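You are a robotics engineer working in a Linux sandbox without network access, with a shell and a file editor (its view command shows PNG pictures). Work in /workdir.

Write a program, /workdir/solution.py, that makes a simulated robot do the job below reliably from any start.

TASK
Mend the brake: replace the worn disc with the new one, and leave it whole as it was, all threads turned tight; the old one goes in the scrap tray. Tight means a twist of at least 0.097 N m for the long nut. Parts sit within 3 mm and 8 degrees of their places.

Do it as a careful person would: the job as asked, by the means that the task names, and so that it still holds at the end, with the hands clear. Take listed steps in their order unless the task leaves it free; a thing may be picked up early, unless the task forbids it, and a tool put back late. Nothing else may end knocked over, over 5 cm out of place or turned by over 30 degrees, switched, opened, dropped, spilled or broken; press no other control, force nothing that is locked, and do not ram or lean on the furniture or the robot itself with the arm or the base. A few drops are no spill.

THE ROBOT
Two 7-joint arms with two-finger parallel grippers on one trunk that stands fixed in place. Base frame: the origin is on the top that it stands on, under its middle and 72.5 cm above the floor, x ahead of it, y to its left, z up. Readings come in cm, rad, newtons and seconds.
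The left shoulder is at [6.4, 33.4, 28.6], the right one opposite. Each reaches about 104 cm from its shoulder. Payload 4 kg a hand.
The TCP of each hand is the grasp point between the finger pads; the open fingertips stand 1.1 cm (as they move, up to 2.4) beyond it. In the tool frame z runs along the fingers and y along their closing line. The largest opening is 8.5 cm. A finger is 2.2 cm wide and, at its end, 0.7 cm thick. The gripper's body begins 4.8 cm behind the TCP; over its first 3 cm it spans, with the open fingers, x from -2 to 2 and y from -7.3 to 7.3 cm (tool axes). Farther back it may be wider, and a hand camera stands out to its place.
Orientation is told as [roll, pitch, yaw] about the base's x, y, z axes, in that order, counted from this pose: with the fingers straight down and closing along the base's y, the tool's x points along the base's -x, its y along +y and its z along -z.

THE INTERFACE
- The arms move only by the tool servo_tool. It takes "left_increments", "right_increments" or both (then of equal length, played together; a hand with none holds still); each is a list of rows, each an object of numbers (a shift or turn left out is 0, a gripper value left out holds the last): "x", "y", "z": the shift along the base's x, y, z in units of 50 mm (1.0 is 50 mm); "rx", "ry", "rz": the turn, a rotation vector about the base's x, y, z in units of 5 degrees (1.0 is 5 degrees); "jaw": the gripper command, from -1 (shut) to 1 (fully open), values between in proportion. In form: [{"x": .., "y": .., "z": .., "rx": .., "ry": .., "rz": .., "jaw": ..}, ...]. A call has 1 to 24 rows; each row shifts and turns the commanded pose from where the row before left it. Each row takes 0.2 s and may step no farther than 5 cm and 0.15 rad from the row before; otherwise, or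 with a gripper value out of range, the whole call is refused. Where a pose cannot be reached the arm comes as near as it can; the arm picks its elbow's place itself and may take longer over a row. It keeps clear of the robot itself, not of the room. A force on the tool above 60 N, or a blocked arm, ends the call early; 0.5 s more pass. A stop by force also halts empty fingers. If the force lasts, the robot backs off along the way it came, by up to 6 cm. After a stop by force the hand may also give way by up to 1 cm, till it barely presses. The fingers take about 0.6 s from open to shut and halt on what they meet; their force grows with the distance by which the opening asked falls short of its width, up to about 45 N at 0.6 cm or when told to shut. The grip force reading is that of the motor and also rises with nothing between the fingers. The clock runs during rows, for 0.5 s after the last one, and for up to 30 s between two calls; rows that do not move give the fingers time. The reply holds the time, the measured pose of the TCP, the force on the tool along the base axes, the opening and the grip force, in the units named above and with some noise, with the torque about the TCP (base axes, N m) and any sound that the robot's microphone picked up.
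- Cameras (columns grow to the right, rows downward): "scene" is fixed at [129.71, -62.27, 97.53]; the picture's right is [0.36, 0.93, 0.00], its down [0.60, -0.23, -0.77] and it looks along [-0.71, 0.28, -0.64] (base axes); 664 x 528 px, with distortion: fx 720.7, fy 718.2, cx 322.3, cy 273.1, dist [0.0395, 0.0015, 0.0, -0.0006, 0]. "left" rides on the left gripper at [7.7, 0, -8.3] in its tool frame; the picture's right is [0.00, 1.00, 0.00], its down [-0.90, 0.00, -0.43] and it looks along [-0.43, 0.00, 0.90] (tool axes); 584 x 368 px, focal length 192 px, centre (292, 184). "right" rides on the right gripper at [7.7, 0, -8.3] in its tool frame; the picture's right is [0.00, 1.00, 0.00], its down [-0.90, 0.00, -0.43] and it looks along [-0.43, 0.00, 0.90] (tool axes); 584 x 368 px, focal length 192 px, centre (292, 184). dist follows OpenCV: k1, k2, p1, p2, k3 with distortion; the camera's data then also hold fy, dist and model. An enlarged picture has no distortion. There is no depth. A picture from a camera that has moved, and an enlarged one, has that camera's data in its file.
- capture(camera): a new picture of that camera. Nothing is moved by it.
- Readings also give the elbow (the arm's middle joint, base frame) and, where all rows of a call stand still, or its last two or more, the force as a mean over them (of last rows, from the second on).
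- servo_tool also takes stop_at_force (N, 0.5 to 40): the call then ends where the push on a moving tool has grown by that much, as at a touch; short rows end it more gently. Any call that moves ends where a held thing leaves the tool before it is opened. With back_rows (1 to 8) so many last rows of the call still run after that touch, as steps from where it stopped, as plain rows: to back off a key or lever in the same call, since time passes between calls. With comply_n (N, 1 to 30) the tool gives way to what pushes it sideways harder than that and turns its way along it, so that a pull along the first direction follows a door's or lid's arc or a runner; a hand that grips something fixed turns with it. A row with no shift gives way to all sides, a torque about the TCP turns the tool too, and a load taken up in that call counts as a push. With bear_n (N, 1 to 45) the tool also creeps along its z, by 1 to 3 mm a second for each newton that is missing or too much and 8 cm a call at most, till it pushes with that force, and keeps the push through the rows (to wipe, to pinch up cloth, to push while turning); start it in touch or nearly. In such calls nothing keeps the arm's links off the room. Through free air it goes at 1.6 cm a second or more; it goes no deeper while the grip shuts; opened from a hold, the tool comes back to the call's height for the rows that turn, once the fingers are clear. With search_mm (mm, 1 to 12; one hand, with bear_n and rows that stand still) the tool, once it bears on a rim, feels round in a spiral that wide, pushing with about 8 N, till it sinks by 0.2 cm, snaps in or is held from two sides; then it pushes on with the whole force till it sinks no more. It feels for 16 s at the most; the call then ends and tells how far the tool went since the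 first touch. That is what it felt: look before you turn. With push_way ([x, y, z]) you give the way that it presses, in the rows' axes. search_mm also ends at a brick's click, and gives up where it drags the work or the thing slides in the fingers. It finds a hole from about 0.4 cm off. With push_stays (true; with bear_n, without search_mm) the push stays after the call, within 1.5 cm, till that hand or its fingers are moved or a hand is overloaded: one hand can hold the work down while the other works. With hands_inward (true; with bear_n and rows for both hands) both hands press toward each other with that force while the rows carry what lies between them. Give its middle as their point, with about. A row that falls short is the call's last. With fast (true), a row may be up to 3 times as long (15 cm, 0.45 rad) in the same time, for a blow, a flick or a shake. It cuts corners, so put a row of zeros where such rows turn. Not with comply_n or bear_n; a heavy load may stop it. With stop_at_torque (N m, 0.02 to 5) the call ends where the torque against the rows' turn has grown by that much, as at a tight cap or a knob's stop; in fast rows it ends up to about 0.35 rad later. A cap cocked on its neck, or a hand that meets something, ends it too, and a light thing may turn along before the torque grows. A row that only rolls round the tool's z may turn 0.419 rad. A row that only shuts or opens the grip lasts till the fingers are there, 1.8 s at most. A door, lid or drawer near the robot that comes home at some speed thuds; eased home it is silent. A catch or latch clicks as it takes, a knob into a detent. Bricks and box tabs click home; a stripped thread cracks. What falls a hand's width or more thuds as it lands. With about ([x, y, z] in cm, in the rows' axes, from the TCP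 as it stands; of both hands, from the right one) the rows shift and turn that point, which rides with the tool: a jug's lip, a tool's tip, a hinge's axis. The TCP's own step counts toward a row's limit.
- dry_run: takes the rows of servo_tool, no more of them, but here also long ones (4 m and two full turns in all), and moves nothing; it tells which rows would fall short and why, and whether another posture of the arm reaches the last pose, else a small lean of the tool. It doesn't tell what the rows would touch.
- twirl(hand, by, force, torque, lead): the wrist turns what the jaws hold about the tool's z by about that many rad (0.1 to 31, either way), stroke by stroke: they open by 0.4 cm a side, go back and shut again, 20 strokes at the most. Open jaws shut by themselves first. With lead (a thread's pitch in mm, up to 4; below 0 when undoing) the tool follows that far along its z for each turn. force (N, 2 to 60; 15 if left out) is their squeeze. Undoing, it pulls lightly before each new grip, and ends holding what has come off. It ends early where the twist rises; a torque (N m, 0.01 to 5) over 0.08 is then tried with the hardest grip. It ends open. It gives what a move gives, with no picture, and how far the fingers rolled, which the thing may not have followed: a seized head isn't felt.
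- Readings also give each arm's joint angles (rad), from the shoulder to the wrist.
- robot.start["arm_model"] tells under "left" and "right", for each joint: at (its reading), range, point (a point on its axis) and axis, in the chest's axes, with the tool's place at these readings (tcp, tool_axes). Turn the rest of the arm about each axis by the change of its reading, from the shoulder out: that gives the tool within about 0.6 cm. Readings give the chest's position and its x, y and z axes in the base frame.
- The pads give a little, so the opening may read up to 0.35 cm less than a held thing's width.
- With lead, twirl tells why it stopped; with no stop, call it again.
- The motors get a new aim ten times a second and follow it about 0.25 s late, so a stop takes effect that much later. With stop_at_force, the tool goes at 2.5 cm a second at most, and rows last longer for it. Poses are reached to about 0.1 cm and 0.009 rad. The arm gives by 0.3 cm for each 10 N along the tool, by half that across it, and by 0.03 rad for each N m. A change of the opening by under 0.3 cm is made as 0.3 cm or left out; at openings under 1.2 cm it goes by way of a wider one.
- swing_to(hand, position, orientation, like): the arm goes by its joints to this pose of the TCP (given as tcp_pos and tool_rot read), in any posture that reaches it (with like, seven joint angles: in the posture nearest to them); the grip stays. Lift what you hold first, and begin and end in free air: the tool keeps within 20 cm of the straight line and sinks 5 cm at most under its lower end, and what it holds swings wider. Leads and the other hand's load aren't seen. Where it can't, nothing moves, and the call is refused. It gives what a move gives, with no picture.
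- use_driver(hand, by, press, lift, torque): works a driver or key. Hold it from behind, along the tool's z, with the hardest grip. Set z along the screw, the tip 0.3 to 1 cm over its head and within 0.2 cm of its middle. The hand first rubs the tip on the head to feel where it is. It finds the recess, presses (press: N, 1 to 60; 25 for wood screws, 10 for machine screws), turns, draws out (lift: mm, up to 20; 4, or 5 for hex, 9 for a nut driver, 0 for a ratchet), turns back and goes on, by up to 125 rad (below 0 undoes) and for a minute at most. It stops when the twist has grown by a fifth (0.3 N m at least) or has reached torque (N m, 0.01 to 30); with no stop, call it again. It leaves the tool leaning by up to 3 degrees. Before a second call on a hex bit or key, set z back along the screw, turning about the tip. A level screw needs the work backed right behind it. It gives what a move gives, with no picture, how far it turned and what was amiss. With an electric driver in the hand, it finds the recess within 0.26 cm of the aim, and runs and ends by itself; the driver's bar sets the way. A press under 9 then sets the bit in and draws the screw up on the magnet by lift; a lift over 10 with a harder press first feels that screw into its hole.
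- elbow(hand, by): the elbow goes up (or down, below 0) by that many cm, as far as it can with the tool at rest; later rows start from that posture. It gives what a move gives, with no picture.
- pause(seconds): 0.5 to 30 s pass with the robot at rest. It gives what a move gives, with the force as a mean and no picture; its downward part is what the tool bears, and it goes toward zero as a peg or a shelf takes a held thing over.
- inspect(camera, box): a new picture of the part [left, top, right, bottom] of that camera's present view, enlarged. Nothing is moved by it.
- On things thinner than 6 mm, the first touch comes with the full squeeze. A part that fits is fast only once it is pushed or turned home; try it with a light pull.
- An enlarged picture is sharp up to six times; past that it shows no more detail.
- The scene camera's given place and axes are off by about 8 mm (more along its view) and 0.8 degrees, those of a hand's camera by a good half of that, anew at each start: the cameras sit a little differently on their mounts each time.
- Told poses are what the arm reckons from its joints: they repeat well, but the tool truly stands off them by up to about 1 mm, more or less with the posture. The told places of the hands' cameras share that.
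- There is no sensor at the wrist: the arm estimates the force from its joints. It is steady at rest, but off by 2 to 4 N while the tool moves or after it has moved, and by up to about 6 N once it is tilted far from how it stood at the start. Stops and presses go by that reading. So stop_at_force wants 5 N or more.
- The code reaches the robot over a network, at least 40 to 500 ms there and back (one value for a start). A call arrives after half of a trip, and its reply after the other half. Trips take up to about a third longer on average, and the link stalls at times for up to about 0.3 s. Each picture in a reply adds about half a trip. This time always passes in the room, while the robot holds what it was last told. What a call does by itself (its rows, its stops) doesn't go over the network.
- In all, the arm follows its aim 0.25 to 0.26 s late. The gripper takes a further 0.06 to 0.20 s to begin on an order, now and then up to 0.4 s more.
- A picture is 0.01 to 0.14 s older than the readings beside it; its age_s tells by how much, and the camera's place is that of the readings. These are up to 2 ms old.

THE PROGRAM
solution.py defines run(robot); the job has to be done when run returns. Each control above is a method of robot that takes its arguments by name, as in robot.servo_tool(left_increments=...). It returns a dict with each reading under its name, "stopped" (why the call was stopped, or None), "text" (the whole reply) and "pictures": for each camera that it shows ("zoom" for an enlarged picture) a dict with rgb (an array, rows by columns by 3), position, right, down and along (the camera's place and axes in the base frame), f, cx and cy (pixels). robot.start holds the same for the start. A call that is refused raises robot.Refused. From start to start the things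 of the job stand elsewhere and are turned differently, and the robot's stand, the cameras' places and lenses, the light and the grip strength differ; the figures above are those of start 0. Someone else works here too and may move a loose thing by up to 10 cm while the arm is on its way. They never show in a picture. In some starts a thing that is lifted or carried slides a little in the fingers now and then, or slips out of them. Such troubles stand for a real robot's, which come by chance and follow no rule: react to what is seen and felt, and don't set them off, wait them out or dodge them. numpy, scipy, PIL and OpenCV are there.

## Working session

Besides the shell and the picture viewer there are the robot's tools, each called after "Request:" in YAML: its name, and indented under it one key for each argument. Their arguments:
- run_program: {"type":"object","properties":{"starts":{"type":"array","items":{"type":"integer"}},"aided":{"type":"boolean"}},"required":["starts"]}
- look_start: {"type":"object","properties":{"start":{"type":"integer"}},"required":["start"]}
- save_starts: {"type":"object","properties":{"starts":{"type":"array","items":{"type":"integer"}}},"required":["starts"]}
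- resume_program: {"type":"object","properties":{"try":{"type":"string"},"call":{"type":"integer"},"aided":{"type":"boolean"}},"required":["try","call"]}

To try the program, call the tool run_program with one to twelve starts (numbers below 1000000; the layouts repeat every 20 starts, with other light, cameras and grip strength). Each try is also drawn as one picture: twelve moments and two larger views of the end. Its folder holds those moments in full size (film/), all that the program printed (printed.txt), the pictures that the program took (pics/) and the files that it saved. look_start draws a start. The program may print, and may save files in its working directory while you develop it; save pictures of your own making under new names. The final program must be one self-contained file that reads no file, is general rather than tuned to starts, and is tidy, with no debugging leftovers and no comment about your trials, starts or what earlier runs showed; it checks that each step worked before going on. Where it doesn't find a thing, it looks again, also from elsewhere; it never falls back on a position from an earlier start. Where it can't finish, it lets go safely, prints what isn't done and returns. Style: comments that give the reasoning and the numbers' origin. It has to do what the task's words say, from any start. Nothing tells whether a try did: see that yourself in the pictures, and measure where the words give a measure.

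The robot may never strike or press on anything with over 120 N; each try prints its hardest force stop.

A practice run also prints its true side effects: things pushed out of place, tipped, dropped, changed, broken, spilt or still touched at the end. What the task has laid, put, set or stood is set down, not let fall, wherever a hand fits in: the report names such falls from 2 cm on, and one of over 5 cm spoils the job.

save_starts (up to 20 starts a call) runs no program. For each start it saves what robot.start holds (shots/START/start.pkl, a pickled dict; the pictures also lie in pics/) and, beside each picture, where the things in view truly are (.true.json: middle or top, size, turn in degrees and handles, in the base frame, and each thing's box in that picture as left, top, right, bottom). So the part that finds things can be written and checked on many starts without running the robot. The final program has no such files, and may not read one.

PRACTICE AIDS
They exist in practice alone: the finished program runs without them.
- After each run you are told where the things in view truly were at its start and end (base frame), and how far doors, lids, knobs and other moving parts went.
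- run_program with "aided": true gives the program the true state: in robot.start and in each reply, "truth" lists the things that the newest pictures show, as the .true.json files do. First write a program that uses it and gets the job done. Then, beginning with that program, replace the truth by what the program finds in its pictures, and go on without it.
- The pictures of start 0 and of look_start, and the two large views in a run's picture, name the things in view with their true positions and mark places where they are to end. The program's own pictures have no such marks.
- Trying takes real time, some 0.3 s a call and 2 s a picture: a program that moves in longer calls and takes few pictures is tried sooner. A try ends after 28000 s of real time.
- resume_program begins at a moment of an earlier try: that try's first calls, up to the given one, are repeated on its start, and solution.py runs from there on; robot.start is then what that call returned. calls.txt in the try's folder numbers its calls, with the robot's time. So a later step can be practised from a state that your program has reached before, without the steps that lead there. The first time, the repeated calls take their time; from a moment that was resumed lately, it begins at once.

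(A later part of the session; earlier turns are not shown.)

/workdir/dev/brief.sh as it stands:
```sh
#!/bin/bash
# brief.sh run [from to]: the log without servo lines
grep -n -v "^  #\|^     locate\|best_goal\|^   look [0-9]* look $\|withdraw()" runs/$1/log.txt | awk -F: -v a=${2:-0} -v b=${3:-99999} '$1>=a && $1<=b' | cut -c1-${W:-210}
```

```bash
cd /workdir; python3 dev/verdict.py 034 | grep -v "^   "; grep -c CHAOS runs/034*/log.txt | tr '\n' ' '; grep -h "drag(" runs/034*/log.txt | head -20; W=220 dev/brief.sh 034_start237 | grep -B14 -A3 "TROUBLE in .* can't get there" | grep -v "identify.*False" | head -120
```

```text
034_start220 disc 0.0/-3 | magnet 0.1/-1 | hood 0.0/0 | nuts 0.1 0.1 0.1 | worn 0.0 z1.5 | tight 3+0 search 0 rock 0 changed 1 
034_start221 disc 0.0/0 | magnet 0.0/1 | hood 0.0/0 | nuts 0.1 0.1 0.1 | worn 2.3 z1.5 | tight 3+0 search 0 rock 0 changed 0 
034_start222 disc 0.0/1 | magnet 0.0/1 | hood 0.0/1 | nuts 0.1 0.1 0.1 | worn 0.0 z1.5 | tight 3+0 search 0 rock 0 changed 1 
034_start223 disc 0.0/2 | magnet 0.0/1 | hood 0.0/0 | nuts 0.1 0.1 0.1 | worn 0.1 z1.5 | tight 3+0 search 0 rock 0 changed 0 
034_start224 disc 0.0/0 | magnet 0.0/-1 | hood 0.0/0 | nuts 0.1 0.1 0.1 | worn 2.2 z1.5 | tight 3+0 search 0 rock 0 changed 0 
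034_start225 disc 0.0/2 | magnet 0.0/0 | hood 0.0/5 | nuts 0.1 0.1 0.1 | worn 2.2 z1.5 | tight 3+0 search 0 rock 0 changed 0 
034_start226 disc 0.0/4 | magnet 0.0/-1 | hood 23.2/0 BAD | nuts 0.1 87.9 16.7 | worn 0.1 z1.5 | tight 1+0 search 0 rock 0 changed 0 
034_start227 disc 0.0/1 | magnet 0.1/0 | hood 0.0/0 | nuts 0.1 0.1 0.1 | worn 0.1 z1.5 | tight 3+0 search 0 rock 0 changed 2 
034_start228 disc 0.0/0 | magnet 0.0/0 | hood 0.0/0 | nuts 0.1 0.1 0.1 | worn 0.1 z1.5 | tight 3+0 search 0 rock 0 changed 2 
034_start235 disc 0.0/1 | magnet 0.1/0 | hood 0.0/1 | nuts 0.1 0.1 0.1 | worn 0.2 z1.5 | tight 3+0 search 0 rock 0 changed 3 
034_start237 disc 0.0/-2 | magnet 0.0/1 | hood 0.0/0 | nuts 0.1 0.1 0.1 | worn 0.1 z1.5 | tight 3+0 search 0 rock 0 changed 0 
034_start251 disc 0.0/2 | magnet 0.0/1 | hood 0.0/0 | nuts 0.1 0.1 0.1 | worn 0.3 z1.5 | tight 3+0 search 0 rock 0 changed 2 
runs/034_start220/log.txt:1 runs/034_start221/log.txt:3 runs/034_start222/log.txt:3 runs/034_start223/log.txt:0 runs/034_start224/log.txt:2 runs/034_start225/log.txt:3 runs/034_start226/log.txt:2 runs/034_start227/log.txt:3 runs/034_start228/log.txt:3 runs/034_start235/log.txt:3 runs/034_start237/log.txt:3 runs/034_start251/log.txt:3  best_drag(long nut 1) -> ([53.16,-6.71,3.93]@[105.0,-10.0,0.0],.) 
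 drag(long nut 1) -> None 
 best_drag(long nut 1) -> ([54.25,-6.67,3.9]@[105.0,-10.0,0.0],.) 
 drag(long nut 1) -> None 
 best_drag(long nut 1) -> ([55.18,-6.53,3.92]@[105.0,-20.0,0.0],.) 
 drag(long nut 1) -> None 
 best_drag(long nut 2) -> ([24.01,-24.74,3.87]@[90.0,-10.0,0.0],.) 
 drag(long nut 2) -> None 
 best_drag(long nut 2) -> ([23.28,-25.15,3.81]@[90.0,-10.0,0.0],.) 
 drag(long nut 2) -> None 
422:   look 77 check_grasp [('nut', (33.4, 15.9, 2.1), 120.0, 90)]
423: check_grasp long nut 1 0.65/0.79 fit [1.2,0.06,-2.2]@[-91.1,1.4,77.7] was [1.3,0.0,-2.33]@[-89.7,-0.1,79.9] 
427:   look 78 check_grasp [('nut', (31.0, 11.7, 4.7), 62.0, 86)]
428: check_grasp long nut 1 0.50/0.65 fit [1.42,0.03,-2.73]@[-89.7,1.2,127.8] was [1.3,0.0,-2.33]@[-89.7,-0.1,79.9] 
434: set_down() -> True 
435:   look 79 look [('nut', (31.1, 12.0, 0.7), 60.0, 90)]
437: park() -> True 
438: shift(long nut 1) -> None 
439: best_hold(long nut 1) -> None 
440: pick(long nut 1) -> False 
441: best_hold(long nut 1) -> ([30.15,12.43,0.63]@[59.6,-0.2,90.0],.,[0.0,1.73,2.82]@[-90.0,-35.0,0.0]) 
449: pick(long nut 1) -> True 
451:   look 81 check_grasp [('nut', (31.0, 12.0, 2.1), 59.0, 90)]
452: check_grasp long nut 1 0.75/0.84 fit [-0.18,-0.08,-3.34]@[90.4,1.3,32.1] was [-0.26,0.0,-3.31]@[90.2,-0.2,34.7] 
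457: TROUBLE in set_down the hand can't get there: out of reach
458: TROUBLE in park the hand can't get there: out of reach
459: TROUBLE in shift the hand can't get there: out of reach
460: TROUBLE in put_on the hand can't get there: out of reach
461:STATE recover 247
463:   look 82 check_grasp [('nut', (30.2, 10.7, 6.9), -134.0, 170)]
464: check_grasp long nut 1 0.80/0.80 fit [-0.41,0.03,-3.19]@[92.2,0.1,34.9] was [-0.26,0.0,-3.31]@[90.2,-0.2,34.7] 
468: TROUBLE in set_down the hand can't get there: out of reach
469: TROUBLE in park the hand can't get there: out of reach
470: TROUBLE in recover the hand can't get there: out of reach
471:STATE recover 251
473:   look 83 check_grasp [('nut', (30.1, 10.3, 8.3), -136.0, 170)]
474: check_grasp long nut 1 0.81/0.84 fit [-0.35,0.02,-3.26]@[92.0,0.2,34.7] was [-0.26,0.0,-3.31]@[90.2,-0.2,34.7] 
478: TROUBLE in set_down the hand can't get there: out of reach
479: TROUBLE in park the hand can't get there: out of reach
480: TROUBLE in recover the hand can't get there: out of reach
481:STATE recover 255
483:   look 84 check_grasp [('nut', (29.0, 10.8, 8.5), -125.0, 176)]
484: check_grasp long nut 1 0.84/0.84 fit [-0.3,0.04,-3.33]@[90.4,0.0,34.7] was [-0.26,0.0,-3.31]@[90.2,-0.2,34.7] 
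488: TROUBLE in set_down the hand can't get there: out of reach
489: TROUBLE in park the hand can't get there: out of reach
490: TROUBLE in recover the hand can't get there: out of reach
491:STATE recover 259
493:   look 85 check_grasp [('nut', (28.5, 10.4, 10.0), -127.0, 176)]
494: check_grasp long nut 1 0.84/0.84 fit [-0.3,0.01,-3.34]@[90.4,0.1,34.7] was [-0.26,0.0,-3.31]@[90.2,-0.2,34.7] 
498: TROUBLE in set_down the hand can't get there: out of reach
499: TROUBLE in park the hand can't get there: out of reach
500: TROUBLE in recover the hand can't get there: out of reach
501:STATE recover 263
503:   look 86 check_grasp [('nut', (27.8, 8.6, 11.1), -134.0, 176)]
504: check_grasp long nut 1 0.82/0.85 fit [-0.31,0.04,-3.33]@[91.8,0.1,36.0] was [-0.26,0.0,-3.31]@[90.2,-0.2,34.7] 
```

```bash
cd /workdir && W=220 dev/brief.sh 034_start226 | grep -B6 -A8 "CHAOS" | grep -v "identify.*False" | head -60;  W=220 dev/brief.sh 034_start221 | grep -B8 -A12 "TROUBLE in pick" | grep -v "identify.*False" | head -80
```

```text
117: take_off(long nut 2) -> None 
118:STEP 4 take off the long nut 3
119: best_hold(long nut 3) -> ([39.35,-20.46,13.35]@[-1.1,0.0,0.0],.,[0.0,0.0,3.25]@[180.0,0.0,0.0]) 
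126: pick(long nut 3) -> True 
131:   look 20 check_grasp [('nut', (39.4, -20.5, 17.1), 70.0, 1)]
132: check_grasp long nut 3 0.92/0.92 fit [-0.05,0.06,-3.31]@[180.0,-0.2,0.3] was [-0.01,-0.0,-3.24]@[180.0,0.2,0.2] 
134:CHAOS long nut 3 [42.69,-20.51,16.55]@[165.6,0.7,0.0]
136: TROUBLE in set_down the long nut 3 slipped out of the fingers
137: TROUBLE in park the long nut 3 slipped out of the fingers
138: TROUBLE in take_off the long nut 3 slipped out of the fingers
139:STATE recover 82
143:   look 21 look [('nut', (42.3, -20.4, 9.3), -12.0, 0)]
153: take_bearings(long nut 3) -> None [42.31,-20.42,8.24]@[-12.5,-0.7,0.4]
155: hunt(long nut 3) -> None [42.31,-20.42,8.24]@[167.5,0.7,-0.4]
--
346:STEP 10 fit the long nut 2
347: take_off(long nut 2) -> None 
348: best_hold(long nut 2) -> ([47.07,-28.13,0.0]@[-29.9,0.0,0.0],.,[0.0,0.0,3.25]@[180.0,0.0,0.0]) 
356: pick(long nut 2) -> True 
358:   look 58 check_grasp [('nut', (47.0, -28.1, 2.5), 151.0, 0)]
359: check_grasp long nut 2 1.00/1.00 fit [0.04,-0.0,-3.2]@[-180.0,-0.3,0.3] was [0.06,-0.0,-3.21]@[-180.0,-0.0,0.1] 
361:CHAOS long nut 2 [34.57,-23.65,16.81]@[-8.8,-0.0,0.0]
363: TROUBLE in put_on the long nut 2 slipped out of the fingers
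364:STATE recover 207
368:   look 59 look [('nut', (55.8, -25.0, -71.8), 134.0, 90)]
419: hunt(long nut 3) -> None [59.14,-27.1,0.66]@[-60.5,-0.0,90.9]
420: recover() -> None 
421: take_off(long nut 3) -> None 
422: best_hold(long nut 3) -> None 
423: pick(long nut 3) -> False 
424: best_hold(long nut 3) -> ([59.14,-27.1,0.66]@[-60.5,-0.0,90.9],.,[0.0,1.92,2.69]@[-90.0,-45.0,0.0]) 
434: best_hold(long nut 3) -> ([59.1,-27.12,0.66]@[-61.8,-0.0,90.9],.,[0.0,1.92,2.69]@[-90.0,-45.0,0.0]) 
436:   look 69 look [('nut', (60.5, -27.4, 0.7), 86.0, 90)]
438: TROUBLE in pick the long nut 3 is not where it was
439: TROUBLE in shift the long nut 3 is not where it was
440: TROUBLE in put_on the long nut 3 is not where it was
441:STATE recover 247
454: take_bearings(long nut 3) -> None [59.43,-27.24,0.73]@[85.7,0.3,92.9]
456: hunt(long nut 3) -> None [59.43,-27.24,0.73]@[85.7,0.3,92.9]
457: recover() -> None 
458: take_off(long nut 3) -> None 
459: best_hold(long nut 3) -> None 
460: pick(long nut 3) -> False 
461: best_hold(long nut 3) -> None 
462: pick(long nut 3) -> False 
--
533:   look 83 check_grasp [('nut', (59.3, -20.5, 18.6), -2.0, 0)]
534: check_grasp long nut 3 0.80/0.88 fit [-0.04,-0.05,-3.19]@[0.6,0.3,1.2] was [-0.01,0.0,-3.19]@[-0.0,-0.3,-0.2] 
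544:   look 84 look [('nut', (59.3, -20.5, 14.3), -23.0, 0)]
546: put_on(long nut 3) -> None 
547:STEP 12 fit the hood
548:STATE step 306
549: take_off(hood) -> None 
550: best_hold(hood) -> ([37.79,-7.08,0.0]@[15.2,0.0,0.0],.,[0.0,0.0,9.4]@[-165.0,0.0,0.0]) 
554: TROUBLE in pick the hood is not where it was
555: TROUBLE in put_on the hood is not where it was
556:STATE recover 308
564: hunt(hood) -> None [35.23,-5.39,0.0]@[15.2,0.0,0.0]
565: recover() -> None 
566: take_off(hood) -> None 
567: best_hold(hood) -> ([35.23,-5.39,0.0]@[15.2,0.0,0.0],.,[0.0,0.0,9.4]@[-165.0,0.0,0.0]) 
574: pick(hood) -> True 
576:   look 89 check_grasp [('hood', (35.3, -5.5, 5.8), 15.0, 0)]
577: check_grasp hood 0.93/0.95 fit [-0.05,-0.07,-9.34]@[165.0,-0.5,-0.1] was [-0.03,-0.0,-9.35]@[165.0,-0.3,-0.0] 
580:   look 90 check_grasp [('hood', (55.0, -18.1, 23.5), 1.0, 0)]
581: check_grasp hood 0.92/0.92 fit [-0.01,-0.03,-9.32]@[165.0,-0.3,-0.1] was [-0.03,0.0,-9.35]@[165.0,-0.3,-0.0] 
```

```bash
cd /workdir; ls; cat build.sh; wc -l src/*.py; ls runs | tail -30
```

```text
build.sh
dev
lastrun.sh
off.sh
old
pics
runs
sheet.py
shots
solution.py
src
start0
summ.py
#!/bin/bash
# build.sh [dev]: joins the modules into solution.py
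cd /workdir
if [ "$1" = dev ]; then cat src/*.py dev/hooks.py $2 > solution.py; else cat src/*.py > solution.py; fi
python3 -m py_compile solution.py && rm -rf __pycache__; wc -l solution.py; date
   101 src/a_head.py
   281 src/b_parts.py
   408 src/c_vision.py
   226 src/d_arm.py
   402 src/e_bench.py
   663 src/f_job.py
  2081 total
032_start1006
032_start1007
032_start1008
032_start1011
032_start1015
032_start1017
033_start209
033_start210
033_start211
033_start212
033_start213
033_start214
033_start215
033_start216
033_start217
033_start218
033_start219
033_start231
034_start220
034_start221
034_start222
034_start223
034_start224
034_start225
034_start226
034_start227
034_start228
034_start235
034_start237
034_start251
```

```bash
cd /workdir; cat src/a_head.py src/b_parts.py
```

```text
"""Mend the motor brake: swap the worn disc for the new one and close the brake again.

The order follows the leaflet, first backwards and then forwards: hood, three long nuts,
magnet, disc. One arm does the work. Its hand camera is calibrated on the hood, and every
part is then found by fitting its known edges to enlarged pictures: before it is taken, in
the fingers, and once more after it is put in place.

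Units are cm, rad, N and N m. A part's frame has its origin in the middle of its underside.
"""
import re
from contextlib import suppress
from functools import partial
from itertools import islice

import cv2
import numpy as np
from scipy import ndimage
from scipy.spatial.transform import Rotation

UP = np.array([0.0, 0.0, 1.0])
SIXTH = np.pi / 3


class Trouble(Exception):
    """A step could not be done; the text says why."""


class Impasse(Trouble):
    """Trouble that another attempt won't cure."""


# ---------------------------------------------------------------- poses

def wrap(angle, period=2 * np.pi):
    return (angle + period / 2) % period - period / 2


def flat(vector):
    """Length of a vector's level part."""
    return float(np.hypot(vector[0], vector[1]))


def heading(angle):
    return np.array([np.cos(angle), np.sin(angle), 0.0])


def pose(position, yaw=0.0, pitch=0.0, roll=0.0):
    """A 4 x 4 pose. For a hand, the angles count from 'fingers down', as its readings do:
    the camera then lies toward -x of this frame, and the fingers close along its y."""
    matrix = np.eye(4)
    matrix[:3, :3] = Rotation.from_euler("xyz", [roll, pitch, yaw]).as_matrix()
    matrix[:3, 3] = position
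    return matrix


def nudge(six):
    """The pose of a small shift and rotation vector."""
    matrix = np.eye(4)
    matrix[:3, :3] = Rotation.from_rotvec(six[3:]).as_matrix()
    matrix[:3, 3] = six[:3]
    return matrix


def shifted(matrix, by):
    return pose(by) @ matrix


def at_height(matrix, z):
    return shifted(matrix, UP * (z - matrix[2, 3]))


def carried(matrix, points):
    """Points of a frame, seen from outside it. A stack of poses gives a stack of results."""
    moved = np.asarray(points, float) @ np.swapaxes(matrix[..., :3, :3], -1, -2)
    return moved + (matrix[..., None, :3, 3] if matrix.ndim > 2 else matrix[:3, 3])


def turned(matrix, angle):
    """A pose turned about its own z."""
    return matrix @ pose((0, 0, 0), angle)


def place_of(matrix):
    return matrix[..., :3, 3].copy()


def yaw_of(matrix):
    """Read from the y axis, which stays level when a hand pitches."""
    return float(np.arctan2(-matrix[0, 1], matrix[1, 1]))


def apart(first, second):
    """The distance and the angle between two poses."""
    rest = np.linalg.inv(first) @ second
    return np.linalg.norm(rest[:3, 3]), Rotation.from_matrix(rest[:3, :3]).magnitude()


def lean_of(matrix):
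    return np.arccos(np.clip(matrix[..., 2, 2], -1, 1))


# ---------------------------------------------------------------- the parts
# Sizes were measured by fitting circles to calibrated pictures, to about 0.03 cm.

def circle(radius, z, count, x=0.0, y=0.0):
    """Edge points as rows of (place, tangent)."""
    turn = (np.arange(count) + 0.5) * 2 * np.pi / count
    cos, sin, zero = np.cos(turn), np.sin(turn), np.zeros(count)
    return np.c_[x + radius * cos, y + radius * sin, z + zero, -sin, cos, zero]


def line(start, end, count):
    """Edge points on a straight edge, keeping off its ends."""
    way = (end - start) / np.linalg.norm(end - start)
    return np.array([[*(start + share * (end - start)), *way] for share in np.linspace(0.14, 0.86, count)])


def polygon(corners, z, per_side):
    corners = np.array([(x, y, z) for x, y in corners])
    return np.vstack([line(start, end, per_side) for start, end in zip(corners, np.roll(corners, -1, axis=0))])


def hexagon(across_flats, z, per_side):
    """With a corner on x and flats facing y, as the fingers hold it at the same yaw."""
    return polygon([heading(k * SIXTH)[:2] * across_flats / 3 ** 0.5 for k in range(6)],
                   z, per_side)


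def rectangle(half_x, half_y, z, per_side):
    return polygon([(half_x, half_y), (-half_x, half_y), (-half_x, -half_y), (half_x, -half_y)],
                   z, per_side)


def ridges(across_flats, length, count):
    """Edge points along the six ridges of a hexagonal bar."""
    feet = [heading(k * SIXTH) * across_flats / 3 ** 0.5 for k in range(6)]
    return np.vstack([line(foot, foot + UP * length, count) for foot in feet])


class Shape:
    """Edges to look for, the turn after which they repeat (0 if the shape is round), and
    the cylinders that the shape is made of: body as (radius, bottom, top) on its axis, and
    lugs as (radius, bottom, top, x, y) beside it."""

    def __init__(self, edges, period=0.0, body=(), lugs=()):
        edges = np.vstack(edges)
        self.points, self.tangents = edges[:, :3], edges[:, 3:]
        self.period, self.body, self.lugs = period, body, lugs
        self.radius = max([np.hypot(*self.points[:, :2].T).max()]
                          + [radius + np.hypot(x, y) for radius, _, _, x, y in lugs])
        self.height = body[-1][2] if body else float(self.points[:, 2].max())

    def middle(self, where):
        return carried(where, UP * self.height / 2)

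    def resting(self, lean):
        """The pose in which it leans by so much, its y side uppermost, and just touches the
        bench with its middle over the origin."""
        lowest = min(z * np.cos(lean) - radius * np.sin(lean)
                     for radius, *ends in self.body for z in ends)
        return pose((0, self.height / 2 * np.sin(lean), -lowest), roll=lean)


STUDS = [heading(np.pi / 2 + k * 2 * SIXTH) * 5.0 for k in range(3)]


def lug_holes(radius, z):
    return [circle(radius, z, 16, *stud[:2]) for stud in STUDS]


def lug_flanks(z):
    """These show the magnet's turn even while the studs hide the holes."""
    return [line(*carried(pose(UP * z, k * 2 * SIXTH), [(side * 1.06, 3.75, 0), (side * 0.83, 5.1, 0)]), 6)
            for k in range(3) for side in (1, -1)]


HOOD_BODY = [(6.25, 0, 6.25), (5.75, 6.25, 6.8), (1.85, 6.8, 8.55)]
HOOD_TOP = [circle(1.7, 8.6, 24), circle(1.9, 8.4, 24), circle(5.75, 6.8, 56), circle(6.25, 6.25, 56)]
HOOD_FOOT = [circle(6.25, 0, 56), circle(6.0, 0, 56)]
MAGNET_BODY = [(3.8, 0, 2.45), (2.0, 2.45, 3.9)]
MAGNET_TOP = [circle(2.0, 3.9, 32), circle(0.85, 3.9, 20), circle(3.8, 2.45, 48)]
MAGNET_FOOT = [circle(3.79, 0, 48), circle(1.85, 0, 32), *lug_flanks(1.2), *lug_holes(0.55, 1.2)]
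MAGNET_LUGS = [(0.9, 1.2, 2.0, *stud[:2]) for stud in STUDS]
DISC_BODY = [(3.8, 0, 0.78), (1.68, 0.78, 2.1)]
DISC_TOP = [circle(3.8, 0.78, 40), circle(2.6, 0.78, 36), circle(1.68, 2.1, 24), hexagon(2.06, 2.1, 8)]
DISC_FOOT = [circle(3.8, 0, 40), circle(2.6, 0, 36), hexagon(2.06, 0, 8)]
NUT_BODY = [(0.63, 0, 2.0)]
NUT_TOP = [circle(0.43, 2.0, 30), hexagon(1.24, 1.98, 7), hexagon(1.27, 0.02, 7)]

HOOD = Shape(HOOD_TOP, 0.0, HOOD_BODY)
MAGNET = Shape(MAGNET_TOP + lug_flanks(2.0) + lug_holes(0.47, 2.0), 2 * SIXTH, MAGNET_BODY, MAGNET_LUGS)
# With the nuts on, their bores show where the holes in the lugs are.
CLAMPED_MAGNET = Shape(MAGNET_TOP + lug_flanks(2.0) + lug_holes(0.43, 4.0), 2 * SIXTH, MAGNET_BODY)
DISC = Shape(DISC_TOP, SIXTH, DISC_BODY)
NUT = Shape(NUT_TOP, SIXTH, NUT_BODY)
TRAY_HALVES = (8.0, 7.0)
TRAY = Shape([rectangle(*TRAY_HALVES, 3.5, 14), rectangle(7.73, 6.73, 3.5, 14)], np.pi)
PLATE = Shape([rectangle(8.5, 8.5, 0.6, 16)], np.pi / 2, [(6.4, 0.6, 10.5)])

# Heights over the bench, which is the base frame's z = 0: the parts' undersides on the motor.
HOOD_SEAT, DISC_SEAT, MAGNET_SEAT, NUT_SEAT = 9.7, 10.5, 11.35, 13.35
STUD_TOP, BOX_TOP, TRAY_FLOOR = 14.8, 8.3, 0.4


# ---------------------------------------------------------------- holding them

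MAX_OPENING = 8.5
HALF_FINGER = 1.1
QUARTER = np.pi / 2
ALL_ROUND = np.arange(24) * SIXTH / 4


def finger_reach(opening):
    """How far the fingertips stand beyond the TCP: 1.1 cm when open, 2.4 cm when shut."""
    return float(np.interp(opening, [0, 2, 3.8, 5.7, 8.5], [2.4, 2.4, 2.3, 2.0, 1.1]))


def over_face(z, aside=0.0):
    """Fingertips that end at height z, just over the face that a boss stands on. A pitched
    hand grips nearer to its tips' lower corner, and that corner stays at this height."""
    return lambda pitch: (aside or -0.5 * np.clip(pitch / 0.3, -1, 1), 0,
                          z + HALF_FINGER * abs(np.sin(pitch)))


def past_edge(y, z):
    """Fingertips that reach 0.7 cm beyond a point on a rim."""
    return lambda pitch: (-0.7 * np.sin(pitch), y, z - 0.7 * np.cos(pitch))


def by_nuts_end(start):
    """Fingertips on a lying nut, from some way along it: one corner clears the bench now, and
    the other once the nut stands."""
    return lambda pitch: (np.sign(pitch) * (HALF_FINGER * abs(np.cos(pitch)) - 0.55), 0,
                          start + HALF_FINGER * abs(np.sin(pitch)))


class Grip:
    """One way to hold a part. The fingers close on width, with their tips' middle at
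    tips(pitch). The hand leans toward any of the yaws by any of the pitches (degrees), with its
    camera on either side. These count in the part's frame, or in one that is given within it."""

    def __init__(self, width, tips, yaws, pitches, frame=np.eye(4)):
        self.width = width
        # The opening on the way in and out. Beside a nut on the motor there is little room.
        self.wide = min(width + (1.1 if width < 2.5 else 1.6), MAX_OPENING) if width else 0.0
        pitches = np.radians(sorted({side * pitch for pitch in pitches for side in (1, -1)}))
        self.holds = np.array([frame @ pose((0, 0, 0), yaw + np.pi * (pitch < 0))
                               @ pose(tips(pitch), 0, pitch) @ pose(UP * finger_reach(width))
                               for pitch in pitches for yaw in yaws])


class Lie:
    """One way in which a part can rest: it leans by lean and shows the edges of shape. The
    first of its grips is the proper one; the others serve to get it out of a corner. It may be
    set down at the leans in aims: onward, which is a step nearer to upright, or else as it was."""

    def __init__(self, lean, shape, grips, onward=0.0):
        self.lean, self.shape, self.grips, self.aims = lean, shape, grips, sorted({onward, lean})


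def round_lies(shape, top, foot, boss, face, rim, onward):
    """The lies of a part with a boss (its width) on a face (its height). Upright or on its
    side it is held by the boss; upside down by its rim: (width, tips, yaws)."""
    both, under = (Shape(edges, shape.period, shape.body, shape.lugs) for edges in (top + foot[:2], foot))
    return [Lie(0.0, shape, [Grip(boss, over_face(face + 0.25), ALL_ROUND, range(0, 46, 5))]),
            Lie(QUARTER, both, [Grip(boss, over_face(face + 0.25), ALL_ROUND, range(30, 91, 10))]),
            Lie(np.pi, under, [Grip(*rim, range(120, 181, 15))], onward)]


# A hand near the bench can pitch by 35 degrees to the camera's side and 60 to the other, so a
# hold turns a part by little more than a quarter turn. Hood and magnet rest on their side in
# between. The disc can't, but it tips upright by itself from under 80 degrees.
HOOD_LIES = round_lies(HOOD, HOOD_TOP, HOOD_FOOT, 3.8, 6.85,
                       (0.25, past_edge(6.12, 0.9), ALL_ROUND), QUARTER)
# The magnet's rim is taken from over a lug, so that none points down once it is on its side.
MAGNET_LIES = round_lies(MAGNET, MAGNET_TOP, MAGNET_FOOT, 4.0, 2.45,
                         (7.6, past_edge(0, 0.6), QUARTER + ALL_ROUND[::8]), QUARTER)
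DISC_LIES = round_lies(DISC, DISC_TOP, DISC_FOOT, 3.4, 0.72,
                       (7.6, past_edge(0, 0.4), ALL_ROUND), np.radians(73))
# A lying nut turns two ridges to the fingers, or its ends. In a corner, the pads' edges will do.
ENDWISE = pose(UP * 1.0, roll=-QUARTER)
NUT_LIES = [Lie(0.0, NUT, [Grip(1.3, over_face(0.85), ALL_ROUND[::4], range(0, 21, 5)),
                           Grip(1.3, over_face(0.4, aside=0.7), ALL_ROUND[::4], range(0, 41, 10))]),
            Lie(QUARTER, Shape(NUT_TOP + [circle(0.43, 0, 30), ridges(1.27, 2.0, 14)], SIXTH, NUT_BODY),
                [Grip(1.45, by_nuts_end(0.22), (QUARTER, -QUARTER), range(30, 91, 5)),
                 Grip(1.45, by_nuts_end(0.9), (QUARTER, -QUARTER), range(40, 91, 10)),
                 Grip(2.0, over_face(-0.5), (0, np.pi), range(0, 51, 10), ENDWISE)])]
# The shut fingers on a point: with their tips' middle, or with the lower corner if they pitch.
TOUCHING = Grip(0.0, lambda pitch: (-np.clip(pitch / 0.3, -1, 1) * np.cos(pitch), 0,
                                    HALF_FINGER * abs(np.sin(pitch))), ALL_ROUND, range(0, 61, 10))


class Thing:
    """A loose thing; pose is where it was last seen or put, None if that isn't known."""

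    def __init__(self, name, shape, colour=None):
        self.name, self.shape, self.colour = name, shape, colour
        self.pose = None
        self.mounted = False            # whether it is in its place on the motor
        self.lost_at, self.lost_yaw = None, 0.0     # how it last stood, while it is missing

    @property
    def lost(self):
        return self.pose is None and self.lost_at is not None

    @property
    def outline(self):
        """The edges that it shows as it lies."""
        return self.shape

    @property
    def solids(self):
        """Upright rounded boxes that cover it, each from the bench up: (pose, half length,
        half width, corner radius, top)."""
        if self.shape is TRAY:
            x, y = TRAY_HALVES
            return ([(self.pose, x, y, 0, TRAY_FLOOR)]
                    + [(self.pose @ pose((side * x, 0, 0)), 0, y, 0.3, 3.5) for side in (1, -1)]
                    + [(self.pose @ pose((0, side * y, 0)), x, 0, 0.3, 3.5) for side in (1, -1)])
        axis, solids = self.pose[:3, 2], []
        sin, cos = flat(axis), abs(axis[2])
        for radius, bottom, top, x, y in [(*one, 0, 0) for one in self.shape.body] + [*self.shape.lugs]:
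            middle, half = carried(self.pose, (x, y, (bottom + top) / 2)), (top - bottom) / 2
            solids += [(pose(middle, np.arctan2(axis[1], axis[0])), half * sin, radius * (1 - cos),
                        radius * cos, middle[2] + half * cos + radius * sin)]
        return solids

    def lose(self):
        self.lost_at, self.lost_yaw = self.shape.middle(self.pose), yaw_of(self.pose)
        self.pose, self.mounted = None, False


class Part(Thing):
    """A part of the brake; seat is its pose on the motor."""

    def __init__(self, name, lies, colour=None):
        super().__init__(name, lies[0].shape, colour)
        self.lies, self.seat, self.handled = lies, None, False
        # How far the hand may lean at the seat (rad). A nut is turned about the hand's axis.
        self.seat_lean = 0.06 if self.shape is NUT else 0.6

    def mount(self, where):
        self.pose, self.seat, self.mounted = where, where, True

    def found(self):
        """Draw the conclusions from a pose that a search has given."""
        if not self.lie.lean:       # of the turns that look alike, the nearest to its last one holds
            turn, period = self.lost_yaw - yaw_of(self.pose), self.shape.period
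            self.pose = turned(self.pose, turn - wrap(turn, period) if period else turn)
        self.mounted = (self.seat is not None and flat(place_of(self.pose - self.seat)) < 0.4
                        and lean_of(self.pose) < 0.1 and self.pose[2, 3] < STUD_TOP)

    def lie_at(self, lean):
        return min(self.lies, key=lambda lie: abs(lie.lean - lean))

    @property
    def lie(self):
        return self.lie_at(lean_of(self.pose))

    @property
    def outline(self):
        return self.lie.shape

    @property
    def like_poses(self):
        """The poses that describe how it rests: a lying nut is the same from both ends."""
        lying_nut = self.shape is NUT and self.lie.lean
        return [self.pose] + [self.pose @ pose(UP * NUT.height, pitch=np.pi)] * bool(lying_nut)

    @property
    def in_place(self):
        """Whether it is within the task's 3 mm and 8 degrees. A nut may end at any turn."""
        turn = (wrap(yaw_of(self.pose) - yaw_of(self.seat), self.shape.period)
                if self.shape in (MAGNET, DISC) else 0.0)
        return flat(place_of(self.pose - self.seat)) < 0.3 and abs(turn) < np.radians(8)

    @property
    def on_bench(self):
        """Whether it rests on the bare bench, rather than on or against something else."""
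        rest = self.shape.resting(self.lie.lean)
        return abs(lean_of(self.pose) - self.lie.lean) < 0.05 and self.pose[2, 3] - rest[2, 3] < 0.25
```

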